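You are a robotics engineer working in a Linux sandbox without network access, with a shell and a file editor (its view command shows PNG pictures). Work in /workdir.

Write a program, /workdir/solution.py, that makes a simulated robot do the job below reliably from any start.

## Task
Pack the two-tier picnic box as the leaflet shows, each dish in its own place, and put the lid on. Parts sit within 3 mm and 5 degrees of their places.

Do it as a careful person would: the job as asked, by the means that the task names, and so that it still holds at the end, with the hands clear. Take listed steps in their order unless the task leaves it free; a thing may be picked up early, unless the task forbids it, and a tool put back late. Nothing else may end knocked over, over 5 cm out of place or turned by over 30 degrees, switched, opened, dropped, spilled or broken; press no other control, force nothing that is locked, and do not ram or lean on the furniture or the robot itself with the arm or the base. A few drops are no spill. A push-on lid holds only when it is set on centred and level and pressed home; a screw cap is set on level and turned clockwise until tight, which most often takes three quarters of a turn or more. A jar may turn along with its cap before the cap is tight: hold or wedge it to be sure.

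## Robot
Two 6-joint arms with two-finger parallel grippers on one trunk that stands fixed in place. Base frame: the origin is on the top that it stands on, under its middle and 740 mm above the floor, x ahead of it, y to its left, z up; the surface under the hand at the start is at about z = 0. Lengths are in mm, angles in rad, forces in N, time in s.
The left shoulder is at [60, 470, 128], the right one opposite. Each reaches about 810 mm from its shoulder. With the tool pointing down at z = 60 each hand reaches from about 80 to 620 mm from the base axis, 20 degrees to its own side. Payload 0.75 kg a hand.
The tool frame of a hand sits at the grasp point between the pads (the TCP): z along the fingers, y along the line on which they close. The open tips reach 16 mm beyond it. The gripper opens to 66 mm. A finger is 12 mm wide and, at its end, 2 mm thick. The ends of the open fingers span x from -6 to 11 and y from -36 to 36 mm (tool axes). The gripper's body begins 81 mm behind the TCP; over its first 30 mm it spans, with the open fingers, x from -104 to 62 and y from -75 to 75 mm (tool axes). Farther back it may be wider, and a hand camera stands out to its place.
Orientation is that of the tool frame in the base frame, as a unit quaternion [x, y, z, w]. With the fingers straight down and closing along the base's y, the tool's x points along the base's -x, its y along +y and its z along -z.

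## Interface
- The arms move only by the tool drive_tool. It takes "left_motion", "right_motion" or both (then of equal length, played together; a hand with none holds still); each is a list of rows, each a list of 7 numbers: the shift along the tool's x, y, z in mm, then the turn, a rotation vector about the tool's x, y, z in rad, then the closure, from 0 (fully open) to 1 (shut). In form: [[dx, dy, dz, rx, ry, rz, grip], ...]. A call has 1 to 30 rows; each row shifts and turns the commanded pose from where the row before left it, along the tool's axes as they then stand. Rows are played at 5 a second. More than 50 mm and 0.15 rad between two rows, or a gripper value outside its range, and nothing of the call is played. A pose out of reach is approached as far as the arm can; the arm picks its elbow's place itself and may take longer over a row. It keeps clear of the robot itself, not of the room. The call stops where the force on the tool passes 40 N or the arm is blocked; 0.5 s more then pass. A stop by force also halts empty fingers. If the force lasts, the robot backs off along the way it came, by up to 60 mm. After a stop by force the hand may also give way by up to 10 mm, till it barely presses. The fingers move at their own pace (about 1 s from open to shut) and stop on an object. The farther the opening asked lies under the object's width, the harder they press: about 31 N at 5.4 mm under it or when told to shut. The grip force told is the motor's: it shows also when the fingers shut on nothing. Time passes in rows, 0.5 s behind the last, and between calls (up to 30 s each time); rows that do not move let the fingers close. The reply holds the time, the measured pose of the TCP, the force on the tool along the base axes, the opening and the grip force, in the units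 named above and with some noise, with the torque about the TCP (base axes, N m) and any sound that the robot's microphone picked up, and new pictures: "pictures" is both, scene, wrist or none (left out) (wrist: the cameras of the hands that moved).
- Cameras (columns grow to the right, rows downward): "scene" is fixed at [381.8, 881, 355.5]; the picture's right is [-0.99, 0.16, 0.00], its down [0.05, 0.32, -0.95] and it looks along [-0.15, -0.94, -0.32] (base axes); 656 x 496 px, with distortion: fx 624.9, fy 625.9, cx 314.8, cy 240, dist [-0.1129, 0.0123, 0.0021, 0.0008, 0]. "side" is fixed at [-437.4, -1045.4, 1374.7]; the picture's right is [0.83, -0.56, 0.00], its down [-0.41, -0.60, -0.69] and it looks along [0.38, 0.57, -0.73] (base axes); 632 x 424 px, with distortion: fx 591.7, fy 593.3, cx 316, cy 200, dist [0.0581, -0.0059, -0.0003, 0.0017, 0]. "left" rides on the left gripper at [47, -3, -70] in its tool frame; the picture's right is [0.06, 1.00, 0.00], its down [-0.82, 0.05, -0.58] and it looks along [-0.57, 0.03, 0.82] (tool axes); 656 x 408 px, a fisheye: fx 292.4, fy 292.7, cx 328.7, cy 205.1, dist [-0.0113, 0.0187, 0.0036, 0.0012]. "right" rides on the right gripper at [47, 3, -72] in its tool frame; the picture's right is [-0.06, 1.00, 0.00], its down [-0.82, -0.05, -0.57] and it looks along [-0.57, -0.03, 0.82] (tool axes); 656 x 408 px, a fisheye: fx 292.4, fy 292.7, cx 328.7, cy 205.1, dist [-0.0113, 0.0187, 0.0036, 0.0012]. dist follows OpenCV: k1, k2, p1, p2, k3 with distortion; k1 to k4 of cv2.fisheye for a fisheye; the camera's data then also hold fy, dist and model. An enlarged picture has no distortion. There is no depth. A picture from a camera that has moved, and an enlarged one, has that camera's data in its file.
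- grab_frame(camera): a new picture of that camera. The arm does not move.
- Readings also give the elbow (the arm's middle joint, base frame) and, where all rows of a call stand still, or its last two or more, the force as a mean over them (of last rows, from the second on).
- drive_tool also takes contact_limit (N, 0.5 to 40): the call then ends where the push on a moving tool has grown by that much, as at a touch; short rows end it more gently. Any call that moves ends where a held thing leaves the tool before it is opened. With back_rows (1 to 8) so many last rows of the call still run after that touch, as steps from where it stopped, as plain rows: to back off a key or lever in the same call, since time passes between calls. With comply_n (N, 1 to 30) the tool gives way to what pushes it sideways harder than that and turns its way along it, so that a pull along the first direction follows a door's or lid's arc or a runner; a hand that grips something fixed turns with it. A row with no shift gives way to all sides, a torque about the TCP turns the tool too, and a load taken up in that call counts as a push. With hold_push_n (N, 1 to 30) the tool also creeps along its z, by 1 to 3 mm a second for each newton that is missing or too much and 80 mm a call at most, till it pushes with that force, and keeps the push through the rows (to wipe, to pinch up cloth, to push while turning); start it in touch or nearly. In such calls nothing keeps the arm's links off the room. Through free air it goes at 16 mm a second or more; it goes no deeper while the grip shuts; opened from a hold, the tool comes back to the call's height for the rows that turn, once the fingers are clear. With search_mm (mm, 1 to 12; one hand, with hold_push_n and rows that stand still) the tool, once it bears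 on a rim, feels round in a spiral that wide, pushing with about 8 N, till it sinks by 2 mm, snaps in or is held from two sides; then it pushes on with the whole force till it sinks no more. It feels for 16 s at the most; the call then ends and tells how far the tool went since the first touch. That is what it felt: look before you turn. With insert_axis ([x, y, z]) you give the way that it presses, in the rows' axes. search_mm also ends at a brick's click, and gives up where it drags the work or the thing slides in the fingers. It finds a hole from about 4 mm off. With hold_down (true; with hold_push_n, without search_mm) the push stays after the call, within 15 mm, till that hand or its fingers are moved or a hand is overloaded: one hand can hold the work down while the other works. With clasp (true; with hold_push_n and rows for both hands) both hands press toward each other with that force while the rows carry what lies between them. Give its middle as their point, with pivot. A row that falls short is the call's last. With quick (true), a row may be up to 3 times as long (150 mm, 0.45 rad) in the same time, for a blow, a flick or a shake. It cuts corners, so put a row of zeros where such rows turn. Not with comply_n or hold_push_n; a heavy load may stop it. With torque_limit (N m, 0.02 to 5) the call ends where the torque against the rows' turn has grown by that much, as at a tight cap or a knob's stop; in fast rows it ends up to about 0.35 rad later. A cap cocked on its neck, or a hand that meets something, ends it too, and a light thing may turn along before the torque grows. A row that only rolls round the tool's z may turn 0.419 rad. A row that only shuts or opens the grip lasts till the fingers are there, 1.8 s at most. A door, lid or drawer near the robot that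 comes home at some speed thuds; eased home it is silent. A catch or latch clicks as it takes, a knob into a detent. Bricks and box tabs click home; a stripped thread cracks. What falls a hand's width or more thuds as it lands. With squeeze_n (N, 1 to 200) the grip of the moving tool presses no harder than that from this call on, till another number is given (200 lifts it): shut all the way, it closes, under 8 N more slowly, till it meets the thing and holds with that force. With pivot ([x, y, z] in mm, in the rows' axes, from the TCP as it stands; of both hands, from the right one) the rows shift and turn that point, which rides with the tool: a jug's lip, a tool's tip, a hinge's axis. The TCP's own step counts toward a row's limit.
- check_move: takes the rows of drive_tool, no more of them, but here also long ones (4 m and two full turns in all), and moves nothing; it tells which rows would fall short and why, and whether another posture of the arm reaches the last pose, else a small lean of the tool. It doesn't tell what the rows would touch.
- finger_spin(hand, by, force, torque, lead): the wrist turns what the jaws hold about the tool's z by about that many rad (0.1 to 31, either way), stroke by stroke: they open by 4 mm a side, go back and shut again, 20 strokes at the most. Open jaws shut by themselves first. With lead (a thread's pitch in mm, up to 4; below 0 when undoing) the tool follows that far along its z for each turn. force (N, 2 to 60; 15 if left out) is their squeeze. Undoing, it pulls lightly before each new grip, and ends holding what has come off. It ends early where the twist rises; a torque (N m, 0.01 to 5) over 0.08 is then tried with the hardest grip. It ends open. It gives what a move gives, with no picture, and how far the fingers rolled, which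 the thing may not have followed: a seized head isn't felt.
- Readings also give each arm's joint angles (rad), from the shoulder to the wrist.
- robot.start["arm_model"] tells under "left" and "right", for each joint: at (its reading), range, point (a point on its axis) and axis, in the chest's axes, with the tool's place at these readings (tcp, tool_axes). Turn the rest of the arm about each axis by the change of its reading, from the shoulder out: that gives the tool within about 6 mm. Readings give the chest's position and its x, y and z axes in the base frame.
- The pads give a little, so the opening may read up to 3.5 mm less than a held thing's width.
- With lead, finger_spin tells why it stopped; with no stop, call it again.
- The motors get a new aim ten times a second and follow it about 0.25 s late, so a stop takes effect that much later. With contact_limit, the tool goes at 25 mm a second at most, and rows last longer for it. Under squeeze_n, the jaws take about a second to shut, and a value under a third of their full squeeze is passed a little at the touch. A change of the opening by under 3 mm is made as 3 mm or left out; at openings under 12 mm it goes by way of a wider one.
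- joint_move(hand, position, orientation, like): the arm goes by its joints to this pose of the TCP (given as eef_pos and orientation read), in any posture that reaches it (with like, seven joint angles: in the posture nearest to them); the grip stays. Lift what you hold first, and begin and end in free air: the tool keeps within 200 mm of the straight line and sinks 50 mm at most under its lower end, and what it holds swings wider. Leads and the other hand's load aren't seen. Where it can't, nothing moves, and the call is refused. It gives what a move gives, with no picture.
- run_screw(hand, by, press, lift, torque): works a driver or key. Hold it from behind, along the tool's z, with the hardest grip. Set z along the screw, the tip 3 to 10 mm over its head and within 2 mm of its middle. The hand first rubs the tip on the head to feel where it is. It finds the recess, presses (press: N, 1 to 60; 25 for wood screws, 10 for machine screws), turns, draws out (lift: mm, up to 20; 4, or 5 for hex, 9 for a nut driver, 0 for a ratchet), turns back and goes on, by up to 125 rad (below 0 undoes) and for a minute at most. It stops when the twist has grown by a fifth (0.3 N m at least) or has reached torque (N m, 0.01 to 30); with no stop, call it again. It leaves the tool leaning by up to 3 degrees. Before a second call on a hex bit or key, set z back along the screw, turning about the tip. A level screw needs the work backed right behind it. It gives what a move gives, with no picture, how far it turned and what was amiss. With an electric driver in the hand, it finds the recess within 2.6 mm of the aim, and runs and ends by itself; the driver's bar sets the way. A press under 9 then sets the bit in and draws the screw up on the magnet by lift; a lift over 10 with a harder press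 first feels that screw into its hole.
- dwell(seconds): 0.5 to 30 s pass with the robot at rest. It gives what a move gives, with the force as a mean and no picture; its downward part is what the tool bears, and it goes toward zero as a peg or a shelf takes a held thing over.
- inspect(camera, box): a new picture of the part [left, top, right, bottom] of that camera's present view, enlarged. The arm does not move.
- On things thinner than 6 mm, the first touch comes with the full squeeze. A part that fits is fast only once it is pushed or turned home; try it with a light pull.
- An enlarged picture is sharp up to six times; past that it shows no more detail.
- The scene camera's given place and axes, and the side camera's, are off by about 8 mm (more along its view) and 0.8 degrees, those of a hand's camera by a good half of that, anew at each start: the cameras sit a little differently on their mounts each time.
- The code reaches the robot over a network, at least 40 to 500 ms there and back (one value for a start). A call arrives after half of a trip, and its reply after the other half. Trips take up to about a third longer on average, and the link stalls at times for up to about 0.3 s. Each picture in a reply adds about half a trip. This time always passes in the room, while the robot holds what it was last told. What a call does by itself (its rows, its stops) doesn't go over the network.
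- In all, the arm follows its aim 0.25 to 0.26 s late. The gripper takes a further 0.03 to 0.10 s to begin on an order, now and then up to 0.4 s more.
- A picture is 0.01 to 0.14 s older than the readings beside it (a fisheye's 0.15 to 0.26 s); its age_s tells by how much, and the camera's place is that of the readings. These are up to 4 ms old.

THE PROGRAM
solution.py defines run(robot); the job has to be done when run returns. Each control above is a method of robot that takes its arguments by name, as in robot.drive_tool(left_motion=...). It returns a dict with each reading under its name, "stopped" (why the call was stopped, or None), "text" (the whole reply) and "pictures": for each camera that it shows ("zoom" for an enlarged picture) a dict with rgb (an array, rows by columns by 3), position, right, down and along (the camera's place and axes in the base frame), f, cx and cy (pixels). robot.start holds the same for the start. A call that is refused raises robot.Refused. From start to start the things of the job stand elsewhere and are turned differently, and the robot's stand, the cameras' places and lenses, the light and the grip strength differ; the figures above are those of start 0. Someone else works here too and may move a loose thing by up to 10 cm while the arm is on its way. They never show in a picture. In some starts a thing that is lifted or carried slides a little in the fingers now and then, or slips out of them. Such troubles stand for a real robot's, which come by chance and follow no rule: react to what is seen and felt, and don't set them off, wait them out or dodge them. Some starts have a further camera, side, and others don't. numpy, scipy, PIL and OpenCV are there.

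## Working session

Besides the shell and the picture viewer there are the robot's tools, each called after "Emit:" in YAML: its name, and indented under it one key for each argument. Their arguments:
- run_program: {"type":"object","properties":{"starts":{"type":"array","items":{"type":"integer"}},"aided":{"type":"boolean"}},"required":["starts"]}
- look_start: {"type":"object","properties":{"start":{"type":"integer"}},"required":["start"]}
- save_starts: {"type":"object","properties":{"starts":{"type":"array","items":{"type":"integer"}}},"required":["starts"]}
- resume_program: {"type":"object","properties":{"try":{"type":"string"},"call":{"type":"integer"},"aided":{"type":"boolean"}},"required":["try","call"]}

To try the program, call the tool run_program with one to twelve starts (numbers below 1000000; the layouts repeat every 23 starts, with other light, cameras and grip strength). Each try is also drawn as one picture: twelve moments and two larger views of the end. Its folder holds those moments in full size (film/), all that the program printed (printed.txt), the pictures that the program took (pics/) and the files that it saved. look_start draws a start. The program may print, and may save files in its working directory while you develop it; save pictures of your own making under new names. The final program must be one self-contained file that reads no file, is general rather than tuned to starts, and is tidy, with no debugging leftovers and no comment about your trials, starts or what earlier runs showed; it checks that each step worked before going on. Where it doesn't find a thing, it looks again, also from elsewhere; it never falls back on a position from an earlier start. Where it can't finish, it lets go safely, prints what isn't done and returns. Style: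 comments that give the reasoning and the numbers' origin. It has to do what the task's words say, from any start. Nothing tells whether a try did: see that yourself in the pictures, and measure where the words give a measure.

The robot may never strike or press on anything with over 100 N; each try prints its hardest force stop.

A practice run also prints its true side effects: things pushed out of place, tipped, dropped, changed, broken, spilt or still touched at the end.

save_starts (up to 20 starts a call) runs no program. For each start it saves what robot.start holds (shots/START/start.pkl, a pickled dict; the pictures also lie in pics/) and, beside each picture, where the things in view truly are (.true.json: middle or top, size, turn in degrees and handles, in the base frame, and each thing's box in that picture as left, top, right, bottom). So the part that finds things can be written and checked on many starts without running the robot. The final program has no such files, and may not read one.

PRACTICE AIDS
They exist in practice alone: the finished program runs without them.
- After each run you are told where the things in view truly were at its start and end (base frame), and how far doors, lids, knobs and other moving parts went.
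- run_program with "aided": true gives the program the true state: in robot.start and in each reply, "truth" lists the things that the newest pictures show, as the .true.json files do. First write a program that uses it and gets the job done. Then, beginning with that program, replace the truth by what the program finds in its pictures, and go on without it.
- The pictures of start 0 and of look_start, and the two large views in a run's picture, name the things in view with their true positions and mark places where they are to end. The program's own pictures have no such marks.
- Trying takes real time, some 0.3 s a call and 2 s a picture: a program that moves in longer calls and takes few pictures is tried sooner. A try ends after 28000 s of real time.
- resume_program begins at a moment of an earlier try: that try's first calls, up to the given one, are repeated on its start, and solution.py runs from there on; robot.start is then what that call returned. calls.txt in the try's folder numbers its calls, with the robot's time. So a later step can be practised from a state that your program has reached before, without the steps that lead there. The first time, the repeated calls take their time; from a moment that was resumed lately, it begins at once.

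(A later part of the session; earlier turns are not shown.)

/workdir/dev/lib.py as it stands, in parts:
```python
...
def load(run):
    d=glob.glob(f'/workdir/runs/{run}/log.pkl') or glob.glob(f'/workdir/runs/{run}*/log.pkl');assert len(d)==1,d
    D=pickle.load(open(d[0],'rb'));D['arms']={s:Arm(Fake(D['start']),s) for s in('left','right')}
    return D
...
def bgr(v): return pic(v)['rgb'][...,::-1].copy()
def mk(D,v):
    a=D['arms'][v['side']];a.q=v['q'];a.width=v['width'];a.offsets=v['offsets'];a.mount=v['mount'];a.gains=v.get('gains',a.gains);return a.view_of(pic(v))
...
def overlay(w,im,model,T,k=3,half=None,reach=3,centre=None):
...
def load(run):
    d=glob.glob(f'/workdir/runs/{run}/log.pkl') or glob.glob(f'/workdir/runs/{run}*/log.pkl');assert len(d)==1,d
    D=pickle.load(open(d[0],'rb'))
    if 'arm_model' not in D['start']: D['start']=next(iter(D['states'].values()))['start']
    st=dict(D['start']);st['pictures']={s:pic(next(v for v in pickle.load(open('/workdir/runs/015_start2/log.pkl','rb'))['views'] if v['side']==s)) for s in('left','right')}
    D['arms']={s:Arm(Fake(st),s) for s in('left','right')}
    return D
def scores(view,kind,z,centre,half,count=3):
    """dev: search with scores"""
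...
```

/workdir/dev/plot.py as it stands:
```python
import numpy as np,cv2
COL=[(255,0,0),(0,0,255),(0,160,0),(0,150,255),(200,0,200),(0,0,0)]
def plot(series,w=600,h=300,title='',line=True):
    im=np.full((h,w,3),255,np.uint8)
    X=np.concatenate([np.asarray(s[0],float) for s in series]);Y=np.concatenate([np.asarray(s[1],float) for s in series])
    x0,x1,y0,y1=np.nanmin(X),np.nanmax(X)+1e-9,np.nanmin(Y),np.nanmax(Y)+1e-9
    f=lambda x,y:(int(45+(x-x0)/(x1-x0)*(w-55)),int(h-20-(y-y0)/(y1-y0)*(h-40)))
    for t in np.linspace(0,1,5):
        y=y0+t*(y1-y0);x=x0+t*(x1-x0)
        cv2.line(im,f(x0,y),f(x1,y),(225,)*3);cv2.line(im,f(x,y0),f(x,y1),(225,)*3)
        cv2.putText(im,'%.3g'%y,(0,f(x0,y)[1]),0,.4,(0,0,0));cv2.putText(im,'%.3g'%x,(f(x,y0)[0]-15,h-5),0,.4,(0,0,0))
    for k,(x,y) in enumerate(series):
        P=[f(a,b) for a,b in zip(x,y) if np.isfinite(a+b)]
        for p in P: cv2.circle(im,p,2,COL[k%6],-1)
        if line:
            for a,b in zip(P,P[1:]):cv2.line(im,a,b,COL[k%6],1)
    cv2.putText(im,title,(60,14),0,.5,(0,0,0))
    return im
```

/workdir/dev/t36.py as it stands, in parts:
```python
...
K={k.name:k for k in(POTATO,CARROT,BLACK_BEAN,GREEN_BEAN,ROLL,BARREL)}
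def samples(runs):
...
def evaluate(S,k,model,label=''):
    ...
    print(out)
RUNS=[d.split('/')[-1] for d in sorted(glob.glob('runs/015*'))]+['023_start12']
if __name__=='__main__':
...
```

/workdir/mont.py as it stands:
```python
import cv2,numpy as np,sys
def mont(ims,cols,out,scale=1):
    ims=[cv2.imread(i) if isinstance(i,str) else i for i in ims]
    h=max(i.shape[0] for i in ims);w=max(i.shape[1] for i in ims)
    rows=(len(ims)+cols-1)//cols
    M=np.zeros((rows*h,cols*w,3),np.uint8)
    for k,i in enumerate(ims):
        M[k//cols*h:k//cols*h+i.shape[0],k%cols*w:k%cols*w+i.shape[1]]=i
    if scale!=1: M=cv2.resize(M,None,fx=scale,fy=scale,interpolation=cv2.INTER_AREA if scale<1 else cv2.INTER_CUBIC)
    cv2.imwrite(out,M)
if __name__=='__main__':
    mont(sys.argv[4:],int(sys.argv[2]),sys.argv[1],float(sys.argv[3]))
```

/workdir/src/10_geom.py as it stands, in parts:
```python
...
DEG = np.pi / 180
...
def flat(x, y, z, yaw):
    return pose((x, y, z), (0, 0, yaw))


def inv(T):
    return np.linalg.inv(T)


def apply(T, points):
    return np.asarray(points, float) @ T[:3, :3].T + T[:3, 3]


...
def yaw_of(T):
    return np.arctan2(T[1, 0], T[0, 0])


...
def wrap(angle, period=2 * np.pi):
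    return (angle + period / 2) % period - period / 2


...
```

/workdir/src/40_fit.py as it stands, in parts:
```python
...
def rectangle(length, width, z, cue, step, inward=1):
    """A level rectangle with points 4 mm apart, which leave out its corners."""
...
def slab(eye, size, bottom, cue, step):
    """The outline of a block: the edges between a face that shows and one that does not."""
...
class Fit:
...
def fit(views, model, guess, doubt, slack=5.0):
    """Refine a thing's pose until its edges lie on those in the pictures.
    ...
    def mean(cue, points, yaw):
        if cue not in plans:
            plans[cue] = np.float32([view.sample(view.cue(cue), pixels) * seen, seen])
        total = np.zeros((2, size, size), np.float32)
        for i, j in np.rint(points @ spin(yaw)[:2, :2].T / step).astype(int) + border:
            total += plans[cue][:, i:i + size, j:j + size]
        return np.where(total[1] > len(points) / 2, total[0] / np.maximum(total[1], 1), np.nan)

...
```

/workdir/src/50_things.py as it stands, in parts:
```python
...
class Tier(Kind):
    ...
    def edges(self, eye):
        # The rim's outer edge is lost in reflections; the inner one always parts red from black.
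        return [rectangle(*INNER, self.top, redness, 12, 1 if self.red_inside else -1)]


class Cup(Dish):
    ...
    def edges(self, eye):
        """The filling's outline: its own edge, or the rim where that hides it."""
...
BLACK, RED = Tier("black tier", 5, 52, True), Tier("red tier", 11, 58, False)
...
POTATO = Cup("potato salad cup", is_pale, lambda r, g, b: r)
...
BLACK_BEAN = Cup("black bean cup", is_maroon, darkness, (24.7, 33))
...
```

Emit:
run_program:
  starts: [3,12,13]
  aided: true

```text
start 3: the program ran to its end; ended at 976 s after 544 calls; force stops 0; side effects: none; picture: runs/024_start3/film.png
truly, at the start (base frame, mm): red tier middle [381.0, -231.0, 29.0], turned -101.0 degrees; black lid middle [113.0, 244.0, 21.0], turned -90.0 degrees; long gold divider middle [165.0, -8.0, 25.0], turned -94.0 degrees; short gold divider middle [205.0, -11.0, 25.0], turned -94.0 degrees; green divider middle [125.0, -5.0, 25.0], turned -94.0 degrees; black bean cup middle [225.0, -170.0, 17.0], turned 91.0 degrees; green bean cup middle [209.0, -318.0, 17.0], turned 86.0 degrees; potato salad cup middle [102.0, -194.0, 17.0], turned 116.0 degrees; carrot salad cup middle [307.0, -461.0, 17.0], turned 86.0 degrees; rice barrel middle [332.0, 196.0, 19.0], turned -82.0 degrees; rice barrel middle [328.0, 270.0, 19.0], turned -89.0 degrees; rice barrel middle [323.0, 345.0, 19.0], turned -84.0 degrees; sushi roll middle [413.0, 180.0, 18.0], turned 94.0 degrees; sushi roll middle [409.0, 244.0, 18.0], turned 164.0 degrees; sushi roll middle [404.0, 307.0, 18.0], turned -126.0 degrees; sushi roll middle [400.0, 371.0, 18.0], turned -56.0 degrees
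truly, at the end (base frame, mm): red tier middle [381.0, -254.0, 29.0], turned -110.0 degrees; black lid middle [113.0, 244.0, 21.0], turned -90.0 degrees; long gold divider middle [337.0, -6.0, 24.0], turned -89.0 degrees; short gold divider middle [337.0, -6.0, 24.0], turned -179.0 degrees; green divider middle [125.0, -5.0, 25.0], turned -94.0 degrees; black bean cup middle [300.0, 41.0, 22.0], turned 39.0 degrees; green bean cup middle [303.0, -53.0, 22.0], turned 69.0 degrees; potato salad cup middle [374.0, 42.0, 22.0], turned 56.0 degrees; carrot salad cup middle [376.0, -53.0, 22.0], turned 86.0 degrees; rice barrel middle [332.0, 196.0, 19.0], turned -82.0 degrees; rice barrel middle [328.0, 270.0, 19.0], turned -89.0 degrees; rice barrel middle [323.0, 345.0, 19.0], turned -84.0 degrees; sushi roll middle [413.0, 180.0, 18.0], turned 94.0 degrees; sushi roll middle [409.0, 244.0, 18.0], turned 164.0 degrees; sushi roll middle [404.0, 307.0, 18.0], turned -126.0 degrees; sushi roll middle [400.0, 371.0, 18.0], turned -56.0 degrees
red tier: it does not go home
red tier: it does not go home
red tier: it does not go home
red tier: it does not go home
red tier: it does not go home
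red tier: it does not go home
"solution.py", line 1586, in body
    P=new_packer(robot);P.get_ready();save_state(P,'ready');go(P);P.park(P.left);P.park(P.right)
                                                            ~~^^^
  File "solution.py", line 1583, in go
    if len(c)==1: P.pack(k,shift(z=P.tier.top-FOOT))
                  ~~~~~~^^^^^^^^^^^^^^^^^^^^^^^^^^^^
  File "solution.py", line 1483, in pack
    where = self.move_to_place(arm, kind, place, where)
  File "solution.py", line 1475, in move_to_place
    raise Trouble(f"the {kind.name} is not in its place")
<run_path>.Trouble: the red tier is not in its place

start 12: the program ran to its end; ended at 411 s after 209 calls; force stops 0; side effects: picnic long is still touched; picture: runs/024_start12/film.png
truly, at the start (base frame, mm): red tier middle [381.0, -266.0, 29.0], turned -98.0 degrees; black lid middle [121.0, 240.0, 21.0], turned -84.0 degrees; long gold divider middle [162.0, 20.0, 25.0], turned -93.0 degrees; short gold divider middle [202.0, 17.0, 25.0], turned -93.0 degrees; green divider middle [122.0, 22.0, 25.0], turned -93.0 degrees; black bean cup middle [140.0, -164.0, 17.0], turned 67.0 degrees; green bean cup middle [116.0, -330.0, 17.0], turned 59.0 degrees; potato salad cup middle [236.0, -186.0, 17.0], turned 114.0 degrees; carrot salad cup middle [202.0, -367.0, 17.0], turned 72.0 degrees; rice barrel middle [301.0, 238.0, 19.0], turned -95.0 degrees; rice barrel middle [312.0, 312.0, 19.0], turned -102.0 degrees; rice barrel middle [324.0, 386.0, 19.0], turned -97.0 degrees; sushi roll middle [376.0, 205.0, 18.0], turned 81.0 degrees; sushi roll middle [385.0, 268.0, 18.0], turned 151.0 degrees; sushi roll middle [395.0, 331.0, 18.0], turned -139.0 degrees;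 sushi roll middle [405.0, 395.0, 18.0], turned -69.0 degrees
truly, at the end (base frame, mm): red tier middle [381.0, -266.0, 29.0], turned -98.0 degrees; black lid middle [121.0, 240.0, 21.0], turned -84.0 degrees; long gold divider middle [335.0, -1.0, 71.0], turned 177.0 degrees; short gold divider middle [198.0, 28.0, 25.0], turned -94.0 degrees; green divider middle [120.0, 23.0, 25.0], turned -94.0 degrees; black bean cup middle [140.0, -164.0, 17.0], turned 67.0 degrees; green bean cup middle [116.0, -330.0, 17.0], turned 59.0 degrees; potato salad cup middle [236.0, -186.0, 17.0], turned 114.0 degrees; carrot salad cup middle [202.0, -367.0, 17.0], turned 72.0 degrees; rice barrel middle [301.0, 238.0, 19.0], turned -95.0 degrees; rice barrel middle [312.0, 312.0, 19.0], turned -102.0 degrees; rice barrel middle [324.0, 386.0, 19.0], turned -97.0 degrees; sushi roll middle [376.0, 205.0, 18.0], turned 81.0 degrees; sushi roll middle [385.0, 268.0, 18.0], turned 151.0 degrees; sushi roll middle [395.0, 331.0, 18.0], turned -139.0 degrees; sushi roll middle [405.0, 395.0, 18.0], turned -69.0 degrees
short gold divider: it does not go home
short gold divider: it does not go home
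^^^^^^^^^^^^^^^^^^^^^^^^^^^^^^^^^^^^^^^^^^^^^^^^^^^^^^^
  File "solution.py", line 391, in travel
    self.move(start, start, self.within_reach(halfway), end, end, goal, pace=pace, rest=2)
    ~~~~~~~~~^^^^^^^^^^^^^^^^^^^^^^^^^^^^^^^^^^^^^^^^^^^^^^^^^^^^^^^^^^^^^^^^^^^^^^^^^^^^^
  File "solution.py", line 366, in move
    q = self.inverse(T, q + self.offsets) - self.offsets
        ~~~~~~~~~~~~^^^^^^^^^^^^^^^^^^^^^
  File "solution.py", line 257, in inverse
    raise Trouble(f"the {self.side} arm cannot reach {T[:3, 3].round()}")
<run_path>.Trouble: the right arm cannot reach [338.   1.  97.]

start 13: the program ran to its end; ended at 590 s after 332 calls; force stops 0; side effects: none; picture: runs/024_start13/film.png
truly, at the start (base frame, mm): red tier middle [354.0, -263.0, 29.0], turned -104.0 degrees; black lid middle [139.0, 250.0, 21.0], turned -96.0 degrees; long gold divider middle [152.0, 9.0, 25.0], turned -70.0 degrees; short gold divider middle [189.0, 22.0, 25.0], turned -70.0 degrees; green divider middle [114.0, -4.0, 25.0], turned -70.0 degrees; black bean cup middle [200.0, -150.0, 17.0], turned 69.0 degrees; green bean cup middle [105.0, -221.0, 17.0], turned 81.0 degrees; potato salad cup middle [185.0, -255.0, 17.0], turned 65.0 degrees; carrot salad cup middle [136.0, -351.0, 17.0], turned 109.0 degrees; rice barrel middle [295.0, 188.0, 19.0], turned -87.0 degrees; rice barrel middle [295.0, 263.0, 19.0], turned -94.0 degrees; rice barrel middle [296.0, 338.0, 19.0], turned -89.0 degrees; sushi roll middle [373.0, 166.0, 18.0], turned 89.0 degrees; sushi roll middle [374.0, 230.0, 18.0], turned 159.0 degrees; sushi roll middle [375.0, 294.0, 18.0], turned -131.0 degrees; sushi roll middle [375.0, 358.0, 18.0], turned -61.0 degrees
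truly, at the end (base frame, mm): red tier middle [354.0, -263.0, 29.0], turned -104.0 degrees; black lid middle [139.0, 250.0, 21.0], turned -96.0 degrees; long gold divider middle [340.0, 0.0, 24.0], turned -90.0 degrees; short gold divider middle [339.0, 1.0, 24.0], turned 180.0 degrees; green divider middle [111.0, -5.0, 25.0], turned -71.0 degrees; black bean cup middle [302.0, 48.0, 22.0], turned 9.0 degrees; green bean cup middle [105.0, -221.0, 17.0], turned 81.0 degrees; potato salad cup middle [377.0, 48.0, 22.0], turned 51.0 degrees; carrot salad cup middle [378.0, -48.0, 22.0], turned 50.0 degrees; rice barrel middle [295.0, 188.0, 19.0], turned -87.0 degrees; rice barrel middle [295.0, 263.0, 19.0], turned -94.0 degrees; rice barrel middle [296.0, 338.0, 19.0], turned -89.0 degrees; sushi roll middle [373.0, 166.0, 18.0], turned 89.0 degrees; sushi roll middle [374.0, 230.0, 18.0], turned 159.0 degrees; sushi roll middle [375.0, 294.0, 18.0], turned -131.0 degrees; sushi roll middle [375.0, 358.0, 18.0], turned -61.0 degrees
black bean cup: the black bean cup is not where it was
black bean cup: no black bean cup is to be seen
black bean cup: no black bean cup is to be seen
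black bean cup: no black bean cup is to be seen
black bean cup: no black bean cup is to be seen
black bean cup: no black bean cup is to be seen
get_ready();save_state(P,'ready');go(P);P.park(P.left);P.park(P.right)
                                                            ~~^^^
  File "solution.py", line 1584, in go
    else: P.pack(k,*(flat(x,c[2],P.tier.floor,c[3]*DEG) for x in(c[1],*c[4:])))
          ~~~~~~^^^^^^^^^^^^^^^^^^^^^^^^^^^^^^^^^^^^^^^^^^^^^^^^^^^^^^^^^^^^^^^
  File "solution.py", line 1483, in pack
    where = self.move_to_place(arm, kind, place, where)
  File "solution.py", line 1475, in move_to_place
    raise Trouble(f"the {kind.name} is not in its place")
<run_path>.Trouble: the black bean cup is not in its place
```

```bash
cd /workdir; cat > dev/n.sh <<'E'
#!/bin/sh
# n.sh run from to : notes between call numbers
awk -v a=$2 -v b=$3 '{split(substr($1,2),x,",");if(x[1]+0>=a&&x[1]+0<=b)print}' runs/$1/notes.txt | sed -E 's/ +/ /g;s/\[ /[/g;s/ \]/]/g;s/array//' | cut -c1-170
E
chmod +x dev/n.sh; dev/n.sh 024_start3 53 130; echo ...;  grep -n "STATE" runs/024_start3/notes.txt | tail -1; dev/n.sh 024_start3 205 250
```

```text
[54,v22] at grasp [1.2 0.6]
[55,v22] width 2.8 26.2
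[59,v23] box 140 0.96 [0. 0. 1. 0.1 -0.1 -0.1]
[60,v24] watch 100 0.93 vs guess [-0.9 -0.5 2.7 -0.3 -0.2 0.] in box [0.8 0.4 67.6 -0.5 -0.2 -180.] err[0.3 0.3 1.6 -0.]
[64,v25] watch 86 0.89 vs guess [-0.2 -0.4 -0.7 -0.3 0. 0.] in box [-0.5 0.2 43.4 0.1 0.2 -180.] err[0.2 -0.5 1.4 -0.]
[65,v25] down [-0.3 0.2 25.8 0.2 -0.2 0.1] [-0.8, -0.4, 0.7]
[66,v25] down [-0.2 -0.5 17.3 -0.1 -0.1 -0.2] [0.8, 1.5, 2.2]
[67,v25] down [-0.4 -0.1 6.7 -0.2 0. 0.1] [1.1, 1.6, 1.4]
[68,v25] down [0.6 0.3 -0. 0.1 -0. 0.1] [0.8, -0.8, 9.9]
[73,v27] box 136 0.99 [0.1 -0.1 0.1 0.1 -0.1 -0.]
[73,v27] box 75 1.0 [0.4 -0.6 -1.1 -0.1 0.1 0.]
[73,v27] seen 160 0.7 [0. 0.2 0.8 -0.1 -0.2 0.1] err[-0.3 -0.2 1.9 0.]
[73,v27] result [-0. -0.2 0.8 0.1 0.2 0.1]
[73,v27] STATE long gold divider 0 73
[75,v27] plan short gold divider 1.0 (0, 15, ([6.6, 38.6])) 85 -1
[77,v28] sight [(116, 1.0, 'err[-0.7 -0.8 0.8 0.1]'), (113, 0.97, 'err[-0.7 -0.2 0.2 0.]')]
[80,v28] at grasp [0.8 0.4]
[81,v28] width 2.8 25.6
[85,v29] box 129 0.93 [0.2 0. 0. -0. 0. 0.1]
[86,v30] watch 69 0.96 vs guess [1.3 -0.5 0.9 -0.2 -0.2 0.1] in box [0.3 0.8 65.6 -0.1 0. 90.2] err[0.5 -1.5 0.7 0.2]
[90,v31] watch 57 0.88 vs guess [0.4 -0.2 -0.6 -0.2 -0.2 0.3] in box [1.2 1.7 44.2 -0. -0.2 90.1] err[1.5 -1.5 0.4 0.1]
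[91,v31] down [0.5 0.2 28.7 -0.1 -0. 0.] [1.1, -0.2, 2.8]
[92,v31] down [0.3 -0.3 17.2 -0.2 -0.1 0.1] [1.7, 0.8, 2.9]
[93,v31] down [0.4 -0.4 7.5 -0.1 -0.1 0.1] [2.1, 1.3, 2.5]
[94,v31] down [0.3 -0.2 -0.8 -0.1 0.1 0.] [1.0, 0.3, 14.5]
[100,v33] box 128 0.99 [-0.2 -0. 0.1 0. 0. -0.]
[100,v33] box 111 1.0 [-0.4 -0. -0.9 -0.1 0.1 0.1]
[100,v33] seen 128 0.6 [0. 0.1 0.1 0. 0.5 0.3] err[0.9 -1. 1.3 0.2]
[100,v33] result [0. 0.1 0.1 0. 0.5 0.3]
[100,v33] STATE short gold divider 0 100
[102,v33] plan potato salad cup 2.5 (15, 13, ([5. , 59.2])) 82 21
[104,v34] sight [(45, 0.94, 'err[0.6 -2.6 0.5 0.]')]
[108,v34] at grasp [0.9 1.2]
[109,v34] width 49.0 4.2
[112,v35] in hand 30 0.88 [2.5 0.7 -2.5 -0.2 -2.2 0.] err[-0. 0.8 -1.9 0.]
[112,v35] box 50 0.98 [-1.2 -0.6 -1.1 -0.1 0. -0.]
[116,v35] down [-0.2 0.1 -2.4 -0.3 0.2 -0.]
[120,v36] box 77 1.0 [-0.1 0.2 -0. 0. 0. 0.]
[120,v36] sight [(45, 0.94, 'err[-1.6 -0.1 0.4 0.]')]
[120,v36] result [0.8 -1.6 0.3 -0.1 0.1 1.2]
[120,v36] STATE potato salad cup 0 120
[121,v36] plan carrot salad cup 1.8 (0, 13, ([5.3, 77.5])) 0 -1
[123,v37] sight [(46, 0.96, 'err[-0.5 -0.2 -0.6 0.]')]
[127,v37] at grasp [0.9 0.8]
[128,v37] width 49.3 4.0
...
94:[177,v45] STATE green bean cup 0 177
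[206,v54] watch 53 0.73 vs guess [-0.2 0.6 -1.1 0.4 -0.1 -0.4] in box [1.3 0.4 64. 0.6 0. 179.7] err[1.4 5.3 4.3 1.7] tilt 1
[208,v54] down [3.9 -0.6 2.7 -0.3 -0.7 0.4] [1.0, 2.0, 4.3]
[209,v55] watch 54 0.74 vs guess [0.2 -0.5 1.6 -0.5 -0.2 0.1] in box [-4.1 1.1 50.4 -1.4 1.2 -179.5] err[1.2 5.7 2.7 1.4] tilt 2
[211,v56] box 124 0.76 [0.2 -0.1 0.1 -0. -0. 0.]
[213,v57] watch 52 0.73 vs guess [-0.4 0.6 -0.9 0.5 -0. -0.1] in box [1.8 -0. 63.2 -0.2 0.8 179.9] err[-0. 4.6 2.5 1.8] tilt 1
[216,v57] down [3.9 -0.9 3.8 -0.6 -0.9 0.3] [2.0, 4.5, 14.1]
[217,v58] watch 51 0.7 vs guess [0.3 -0.1 0.7 -0.2 -0. 0.1] in box [-4.2 1. 50.5 -1.4 1.2 -179.6] err[0. 5.6 2.9 1.3] tilt 2
[219,v59] box 121 0.74 [0.1 -0. -0. -0. -0. 0.]
[221,v60] watch 68 0.97 vs guess [-0.9 -0.7 -2. -1.1 0.9 -1.6] in box [2.8 -0.1 57.8 -2.4 -1.1 178.3] err[-0.1 3.5 1.2 0.3] tilt 2
[224,v60] down [4.7 -0.5 1.9 -0.3 -1.3 0.4] [2.4, 7.2, 8.8]
[225,v61] watch 58 0.73 vs guess [-0.2 0.7 1.8 1.1 1.2 1.3] in box [-4.4 -0.2 49.7 -0. -1.2 -178.3] err[-0.2 4.7 2.1 1.7] tilt 1
[225,v61] TROUBLE it does not go home
[233,v62] box 119 1.0 [1. -0.6 -1.3 -0. 0. 0.3]
[237,v63] plan red tier 0.2 (0, 34, ([18. , 67.8])) 76 89
[239,v64] sight [(65, 1.0, 'err[1. 1.4 -1.1 -0.2]'), (51, 0.59, 'err[25.3 17. -1.6 89.8]')]
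[243,v64] at grasp [1. 0.1]
[244,v64] width 4.5 26.7
[248,v65] box 121 0.74 [-0.7 0.6 1.1 0.1 0. -0.1]
[250,v66] watch 48 0.7 vs guess [4.2 0.5 0.6 2.7 -1.2 1.4] in box [-4. -0.6 60.1 -1.4 -4.2 -178.2] err[-0.6 5. 2.3 1.9] tilt 2
```

```bash
cd /workdir && dev/n.sh 024_start12 53 130; echo; grep -B8 -m1 TROUBLE runs/024_start13/notes.txt | cut -c1-150
```

```text
[53,v21] at grasp [0.8 0.6]
[54,v21] width 2.9 33.1
[58,v22] box 134 0.91 [0.1 -0.3 0.1 -0. -0.1 -0.]
[59,v23] watch 97 0.87 vs guess [-4. -0.7 0.4 0.2 -0.2 0.4] in box [4.2 -1.4 66.3 -0.5 -0.5 -179.7] err[0.3 -2.2 0.5 0.3]
[64,v24] watch 85 0.84 vs guess [0.1 -0.7 -0.8 -0.2 -0. -0.3] in box [0.1 -0.8 45.1 -0.6 0.2 179.5] err[1. -2.1 -0.8 0.5] tilt 1
[65,v24] down [-0.4 0.1 30. 0. 0.2 -0.1] [2.0, 1.1, 2.7]
[66,v24] down [-1.1 -0.9 19.1 -0.1 0.3 0.] [1.8, 0.7, 2.1]
[67,v24] down [-0.7 -1. 8.1 0. 0.4 -0.] [1.0, 1.3, 1.2]
[68,v24] down [-1.1 -1. -0.3 0.2 0.1 0.1] [0.7, -1.2, 4.0]
[73,v26] box 149 0.99 [-1.3 -0.3 -0. 0. 0. -0.]
[73,v26] box 71 1.0 [-0.6 0. 0.1 0. 0. -0.1]
[73,v26] seen 178 0.76 [0. -0.5 0.7 -0.8 -0.1 0.2] err[-0.1 0.2 0.8 0.1]
[73,v26] result [-0. 0.5 0.7 0.8 0.1 0.2]
[73,v26] STATE long gold divider 0 73
[75,v26] plan short gold divider 1.0 (0, 15, ([6.6, 40.8])) 87 0
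[77,v27] sight [(99, 1.0, 'err[0.1 0.2 0.2 -0.3]'), (105, 0.91, 'err[0.6 9.2 0.2 -0.3]')]
[77,v27] plan short gold divider 1.0 (0, 15, ([6.6, 40.6])) 87 0
[79,v28] sight [(69, 0.88, 'err[0.7 10.5 -0.2 -0.4]')]
[84,v28] at grasp [0.5 0.4]
[85,v28] width 2.9 32.9
[89,v29] box 128 0.91 [0.1 0.1 -0.1 0. 0. 0.]
[90,v30] watch 76 0.89 vs guess [-9.4 -1.1 -0.2 0.1 0.2 -0.2] in box [1.7 -9.6 67.8 -0.1 0.2 89.8] err[1. -1.4 -0.3 -0.3]
[95,v31] watch 63 0.83 vs guess [0.4 -0.3 -0.9 -0. -0.1 -0.] in box [1.9 1.7 44.4 -0.2 -0.2 90.] err[1.3 -1.6 -0.7 -0.]
[96,v31] down [0.6 -1.8 28.2 0.2 -0.1 0.1] [1.6, 1.3, 1.9]
[97,v31] down [0.1 -1.9 18.7 0.4 0. 0.1] [2.3, 1.2, 2.6]
[98,v31] down [-0.2 -1.9 7.1 0.2 0.2 0.2] [-1.3, -1.6, 1.8]
[99,v31] down [0.2 -1.4 5.7 0.5 -0. 0.1] [-1.8, -2.6, 14.2]
[101,v32] box 133 0.94 [0.5 -0.9 -0.1 -0. -0. -0.1]
[102,v33] watch 78 0.91 vs guess [-0.1 -0.2 0.2 0.1 -0.2 0.] in box [-0.2 0.2 66.2 0.3 0.2 90.] err[0.9 -1. -0.9 -0.1]
[109,v34] watch 65 0.84 vs guess [0.3 -0.3 -0.4 -0. -0. -0.] in box [1.7 0.9 43.7 -0.2 0.2 89.9] err[0.7 -1.9 -0.5 -0.2] tilt 1
[110,v34] down [0.8 -1.7 25.1 -0.3 0.2 0.1] [0.6, 1.0, 2.1]
[111,v34] down [1. -1.9 15.6 -0.1 0.1 0.1] [1.2, 0.8, 1.8]
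[112,v34] down [1. -1.7 6.1 -0.3 -0. 0.] [-0.3, -0.6, 1.9]
[113,v34] down [1.5 -1.2 5.6 0.2 -0.2 -0.] [0.0, -3.5, 18.3]
[115,v35] box 131 0.94 [-0.3 -0.1 0. -0. -0. -0.]
[116,v36] watch 76 0.9 vs guess [0. 0.1 -0.2 -0.1 0. 0.1] in box [-0.3 -2.6 64. -0.4 0. 90.] err[1.1 -1.7 -1.1 -0.1]
[120,v37] watch 66 0.87 vs guess [0.4 -0.3 -0.2 0.1 -0.1 0.] in box [2.1 2.4 45.1 0. -0.5 90.2] err[2. -2.1 -2. 0.1]
[121,v37] down [1.2 -1.5 30.3 -0.2 -0.2 -0.] [2.0, 0.1, 2.3]
[122,v37] down [1. -1.8 18.6 -0.1 -0.2 -0.1] [1.6, 1.4, 2.1]
[123,v37] down [0.9 -2.4 7.8 -0.1 -0.3 0.1] [1.2, 0.9, 2.6]
[124,v37] down [1.5 -1.9 5. -0. -0.5 0.] [0.6, -1.2, 17.4]
[126,v38] box 133 0.94 [0.6 -0.8 0. -0. 0. -0.1]
[127,v39] watch 77 0.9 vs guess [-0.3 -0. 0.3 0. 0. 0.1] in box [1. -0.7 65.5 -0.3 0. 90.1] err[1.2 -2.5 -1.6 -0.2]

[229,v55]     sight [(48, 1.0, 'err[ 0.9 -2.1 -0.3  0. ]')]
[234,v55]     at grasp [1.2 1.1]
[235,v55]     width 50.1 2.8
[238,v56]     in hand 25 0.76 [ 1.7  0.8 -1.8 -0.2 -1.1  0. ] err[ 0.   0.4 -1.8  0. ]
[238,v56]     box 105 1.0 [ 0.3 -0.9  0.7  0.   0.  -0. ]
[241,v56]     down [-0.1 -0.4 -2.2 -0.   0.2  0.1]
[245,v57]     box 120 0.99 [ 0.3 -0.1  0.1 -0.   0.   0. ]
[245,v57]     sight []
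[245,v57]   TROUBLE the black bean cup is not where it was
```

```bash
cd /workdir && cat > dev/t37.py <<'E'
exec(open('dev/lib.py').read())
D=load('024_start3');V=D['views'];ims=[]
B=D['states']['ready']['packer']['first_box'];O=B@inv(flat(340,0,0,-np.pi/2))
for i in(56,57):
    v=V[i];w=mk(D,v);t=[t for t in v['truth'] if 'red' in t['name']][0];print(t)
    G=O@flat(*t['centre'][:2],t['centre'][2]-29,t['yaw']*DEG)
    ims.append(overlay(w,bgr(v),RED.edges if i==57 else BLACK.edges,G if i==57 else v['box'],k=1.3,reach=10))
D=load('024_start13');ims.append(bgr(D['views'][57]));D=load('024_start12');ims.append(bgr(D['views'][27]))
mont(ims,2,'v/a.png',1)
E
python3 dev/t37.py
```

```text
{'name': 'red tier', 'centre': [341.0, -142.0, 102.0], 'size': [196.0, 156.0, 58.0], 'yaw': -92.0, 'tilt': 1, 'foot_top_z': [71.0, 133.0]}
{'name': 'red tier', 'centre': [340.0, -6.0, 91.0], 'size': [196.0, 156.0, 58.0], 'yaw': -92.0, 'tilt': 1, 'foot_top_z': [59.0, 123.0]}
```

View /workdir/v/a.png

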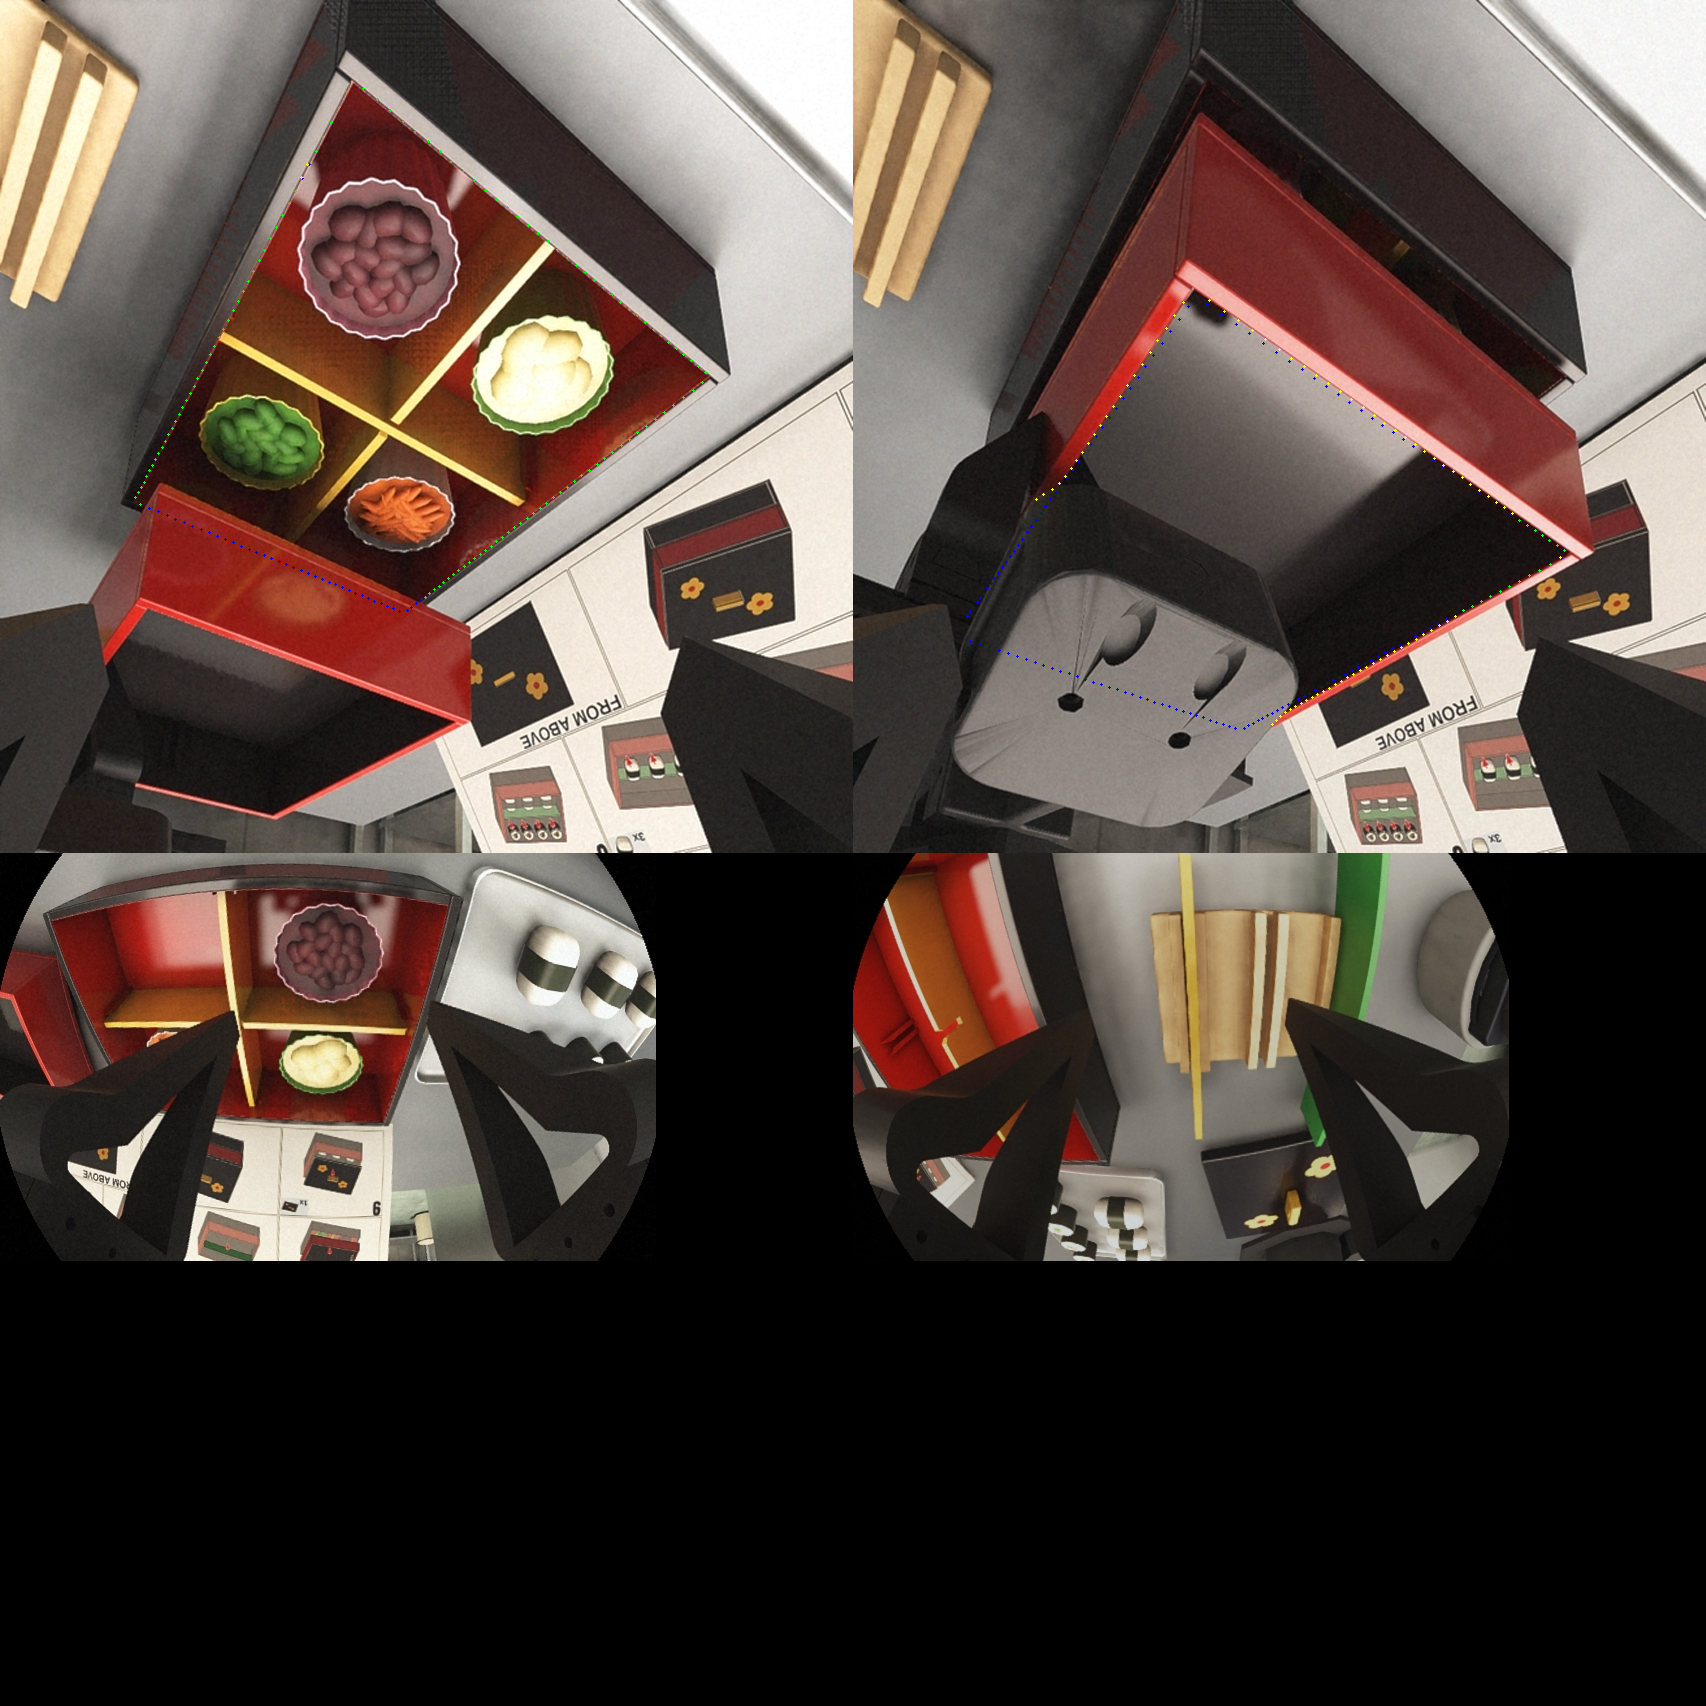

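```bash
cd /workdir && cat > dev/t38.py <<'E'
__name__='x';exec(open('dev/t36.py').read())
S=samples(['015','023_start12','024_start3','024_start13'])
for k in K.values(): evaluate(S,k,k.edges)
for k,typ,w,T,v in S:
    if typ!='hand' and k is BLACK_BEAN: print(typ,[s for s,g in scores(w,k,T[2,3],T[:2,3],20,1)],end=' ')
print()
for r in('024_start3','024_start13'):
    D=load(r);L=D['log']
    for l in open(f'runs/{r}/notes.txt'):
        if 'down' in l and l.count('[')==2:
            n=int(l[1:].split(',')[0]);tag=D['views'][int(l.split(',v')[1].split(']')[0])]['tag']
            print(r,tag,[next((t['centre'],t['tilt']) for t in x[3]['truth'] if t['name']==tag) for x in L[n-2:n+4] if x[3].get('truth')])
D=load('024_start3');B=D['states']['ready']['packer']['first_box'];O=B@inv(flat(340,0,0,-np.pi/2))
W=[]
for v in D['views']:
    if v['tag']=='red tier' and v['side']=='left':
        t=[t for t in v['truth'] if 'red' in t['name']][0]
        if t['centre'][1]>-30 and len(W)<16: W.append((mk(D,v),O@flat(*t['centre'][:2],t['centre'][2]-29,t['yaw']*DEG)))
for lab,m in(('inner',RED.edges),('both',lambda e:RED.edges(e)+slab(e,(196,156,52),6,redness,12)),('both2',lambda e:[rectangle(185,145,58,redness,12,-1)]+slab(e,(195.5,155.5,51.5),6.3,redness,12))):
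    E=[]
    for w,G in W:
        f=fit([w],m,G,(8,8,8,.04,.04,.03),8);c=apply(f.pose,(0,0,29))-apply(G,(0,0,29));E.append([*c,wrap(yaw_of(f.pose)-yaw_of(G))/DEG,f.share])
    print(lab,np.mean(E,0),np.std(E,0))
E
python3 dev/t38.py
```

```text
potato salad cup   | table4 [-1.2 -0.4 -0. ] sd[0.7 1.5 0.2] 0.90 | hand12 [-1.6  0.7 -0.8] sd[0.5 0.5 0.5] 0.79 | box20 [-1.4  0.7  0.4] sd[0.2 0.4 0.3] 0.90
carrot salad cup   | table3 [-0.  -0.8  0.6] sd[0.9 2.3 0.9] 0.97 | hand4 [-0.2  0.8 -1.8] sd[1.  0.3 0.9] 0.87 | box5 [-0.7  0.2  1. ] sd[0.5 0.6 0.5] 1.00
black bean cup     | table2 [-1.4 -1.1 -0.5] sd[0.1 0.5 0.2] 0.92 | hand2 [-1.3  0.3 -1. ] sd[0.5 0.  0.2] 0.75 | box2 [-0.9 -0.3 -0.7] sd[0.  0.1 0.1] 0.95
green bean cup     | table1 [-0.4 -0.9 -0.2] sd[0. 0. 0.] 1.00 | hand1 [-3.2 -0.2  7.7] sd[0. 0. 0.] 0.56 | box1 [-0.8 -0.   0.3] sd[0. 0. 0.] 1.00
sushi roll         | table1 [0.1 1.1 2.6] sd[0. 0. 0.] 1.00 | hand1 [0.4 0.4 0.7] sd[0. 0. 0.] 0.67 | box1 [0.2 0.  1.9] sd[0. 0. 0.] 0.92
rice barrel        | table1 [-0.3 -0.4  7.3] sd[0. 0. 0.] 0.72 | hand1 [0.7 0.3 1. ] sd[0. 0. 0.] 0.80 | box1 [-0.7  0.2  5. ] sd[0. 0. 0.] 0.78
table [0.97] box [0.56] table [0.98] box [0.47] 
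024_start3 potato salad cup [([378.0, 47.0, 27.0], 2), ([378.0, 48.0, 23.0], 2), ([377.0, 48.0, 22.0], 0), ([377.0, 48.0, 22.0], 0), ([377.0, 48.0, 22.0], 0), ([377.0, 48.0, 22.0], 0)]
024_start3 carrot salad cup [([377.0, -47.0, 29.0], 1), ([378.0, -47.0, 23.0], 1), ([378.0, -47.0, 22.0], 0), ([378.0, -47.0, 22.0], 0), ([378.0, -47.0, 22.0], 0), ([378.0, -47.0, 22.0], 0)]
024_start3 black bean cup [([303.0, 47.0, 26.0], 0), ([303.0, 48.0, 22.0], 0), ([303.0, 48.0, 22.0], 0), ([303.0, 48.0, 22.0], 0), ([303.0, 48.0, 22.0], 0), ([303.0, 48.0, 22.0], 0)]
024_start3 green bean cup [([305.0, -46.0, 22.0], 0), ([305.0, -46.0, 22.0], 0), ([305.0, -46.0, 22.0], 0), ([305.0, -46.0, 22.0], 0), ([305.0, -46.0, 22.0], 0), ([305.0, -46.0, 22.0], 0)]
024_start13 potato salad cup [([376.0, 47.0, 30.0], 2), ([376.0, 47.0, 22.0], 0), ([376.0, 47.0, 22.0], 0), ([376.0, 47.0, 22.0], 0), ([376.0, 47.0, 22.0], 0), ([376.0, 47.0, 22.0], 0)]
024_start13 potato salad cup [([376.0, 48.0, 30.0], 2), ([376.0, 47.0, 22.0], 1), ([375.0, 47.0, 22.0], 0), ([375.0, 47.0, 22.0], 0), ([375.0, 47.0, 22.0], 0), ([375.0, 47.0, 22.0], 0)]
024_start13 potato salad cup [([376.0, 48.0, 29.0], 2), ([376.0, 48.0, 23.0], 2), ([375.0, 47.0, 22.0], 0), ([375.0, 47.0, 22.0], 0), ([375.0, 47.0, 22.0], 0), ([375.0, 47.0, 22.0], 0)]
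024_start13 potato salad cup [([376.0, 47.0, 26.0], 2), ([377.0, 48.0, 23.0], 2), ([377.0, 48.0, 22.0], 0), ([377.0, 48.0, 22.0], 0), ([377.0, 48.0, 22.0], 0), ([377.0, 48.0, 22.0], 0)]
024_start13 carrot salad cup [([376.0, -47.0, 28.0], 2), ([375.0, -47.0, 23.0], 2), ([375.0, -47.0, 22.0], 0), ([375.0, -47.0, 22.0], 0), ([375.0, -47.0, 22.0], 0), ([375.0, -47.0, 22.0], 0)]
024_start13 carrot salad cup [([377.0, -48.0, 27.0], 2), ([378.0, -48.0, 24.0], 2), ([378.0, -48.0, 22.0], 0), ([378.0, -48.0, 22.0], 0), ([378.0, -48.0, 22.0], 0), ([378.0, -48.0, 22.0], 0)]
024_start13 black bean cup [([303.0, 47.0, 26.0], 1), ([302.0, 48.0, 23.0], 0), ([302.0, 48.0, 22.0], 0), ([302.0, 48.0, 22.0], 0), ([302.0, 48.0, 22.0], 0), ([302.0, 48.0, 22.0], 0)]
inner [-3.07  4.58  5.93  0.22  0.52] [2.35 3.63 3.54 0.32 0.06]
both [ 1.02 -0.58  0.41  0.35  0.6 ] [0.39 0.28 0.6  0.2  0.01]
both2 [0.53 0.18 1.12 0.37 0.6 ] [0.39 0.27 0.6  0.2  0.01]
```

```bash
cd /workdir && cat > dev/t39.py <<'E'
__name__='x';exec(open('dev/t36.py').read())
S=samples(['015','023_start12','024_start3','024_start13']);ims=[];seen=set()
for k,typ,w,T,v in S[::-1]:
    if typ=='hand' and k not in seen:
        seen.add(k);f=fit([w],k.edges,T,(1,1,1,.02,.03,.02),2);ims.append(overlay(w,bgr(v),k.edges,f.pose,k=2.4,half=(115,90)))
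mont(ims,3,'v/a.png',1)
for lab,c in(('r',lambda r,g,b:r),('r-.8g',lambda r,g,b:r-.8*g),('r-g',lambda r,g,b:r-g)):
    POTATO.cue=c;evaluate(S,POTATO,POTATO.edges,lab)
E
python3 dev/t39.py
```

```text
potato salad cup  r | table4 [-1.2 -0.4 -0. ] sd[0.7 1.5 0.2] 0.90 | hand12 [-1.6  0.7 -0.8] sd[0.5 0.5 0.5] 0.79 | box20 [-1.4  0.7  0.4] sd[0.2 0.4 0.3] 0.90
potato salad cup  r-.8g | table4 [-1.1 -0.4 -0. ] sd[0.8 1.5 0.2] 0.96 | hand12 [-0.7  0.7 -1.4] sd[0.4 0.5 0.4] 0.82 | box20 [-1.   0.6  0.2] sd[0.3 0.4 0.2] 0.99
potato salad cup  r-g | table4 [-1.3 -0.4  0.8] sd[0.8 1.5 0.2] 0.89 | hand12 [-0.8  0.6 -1.2] sd[0.3 0.5 0.4] 0.78 | box20 [-0.8  0.7  0.5] sd[1.8 0.5 2. ] 0.83
```

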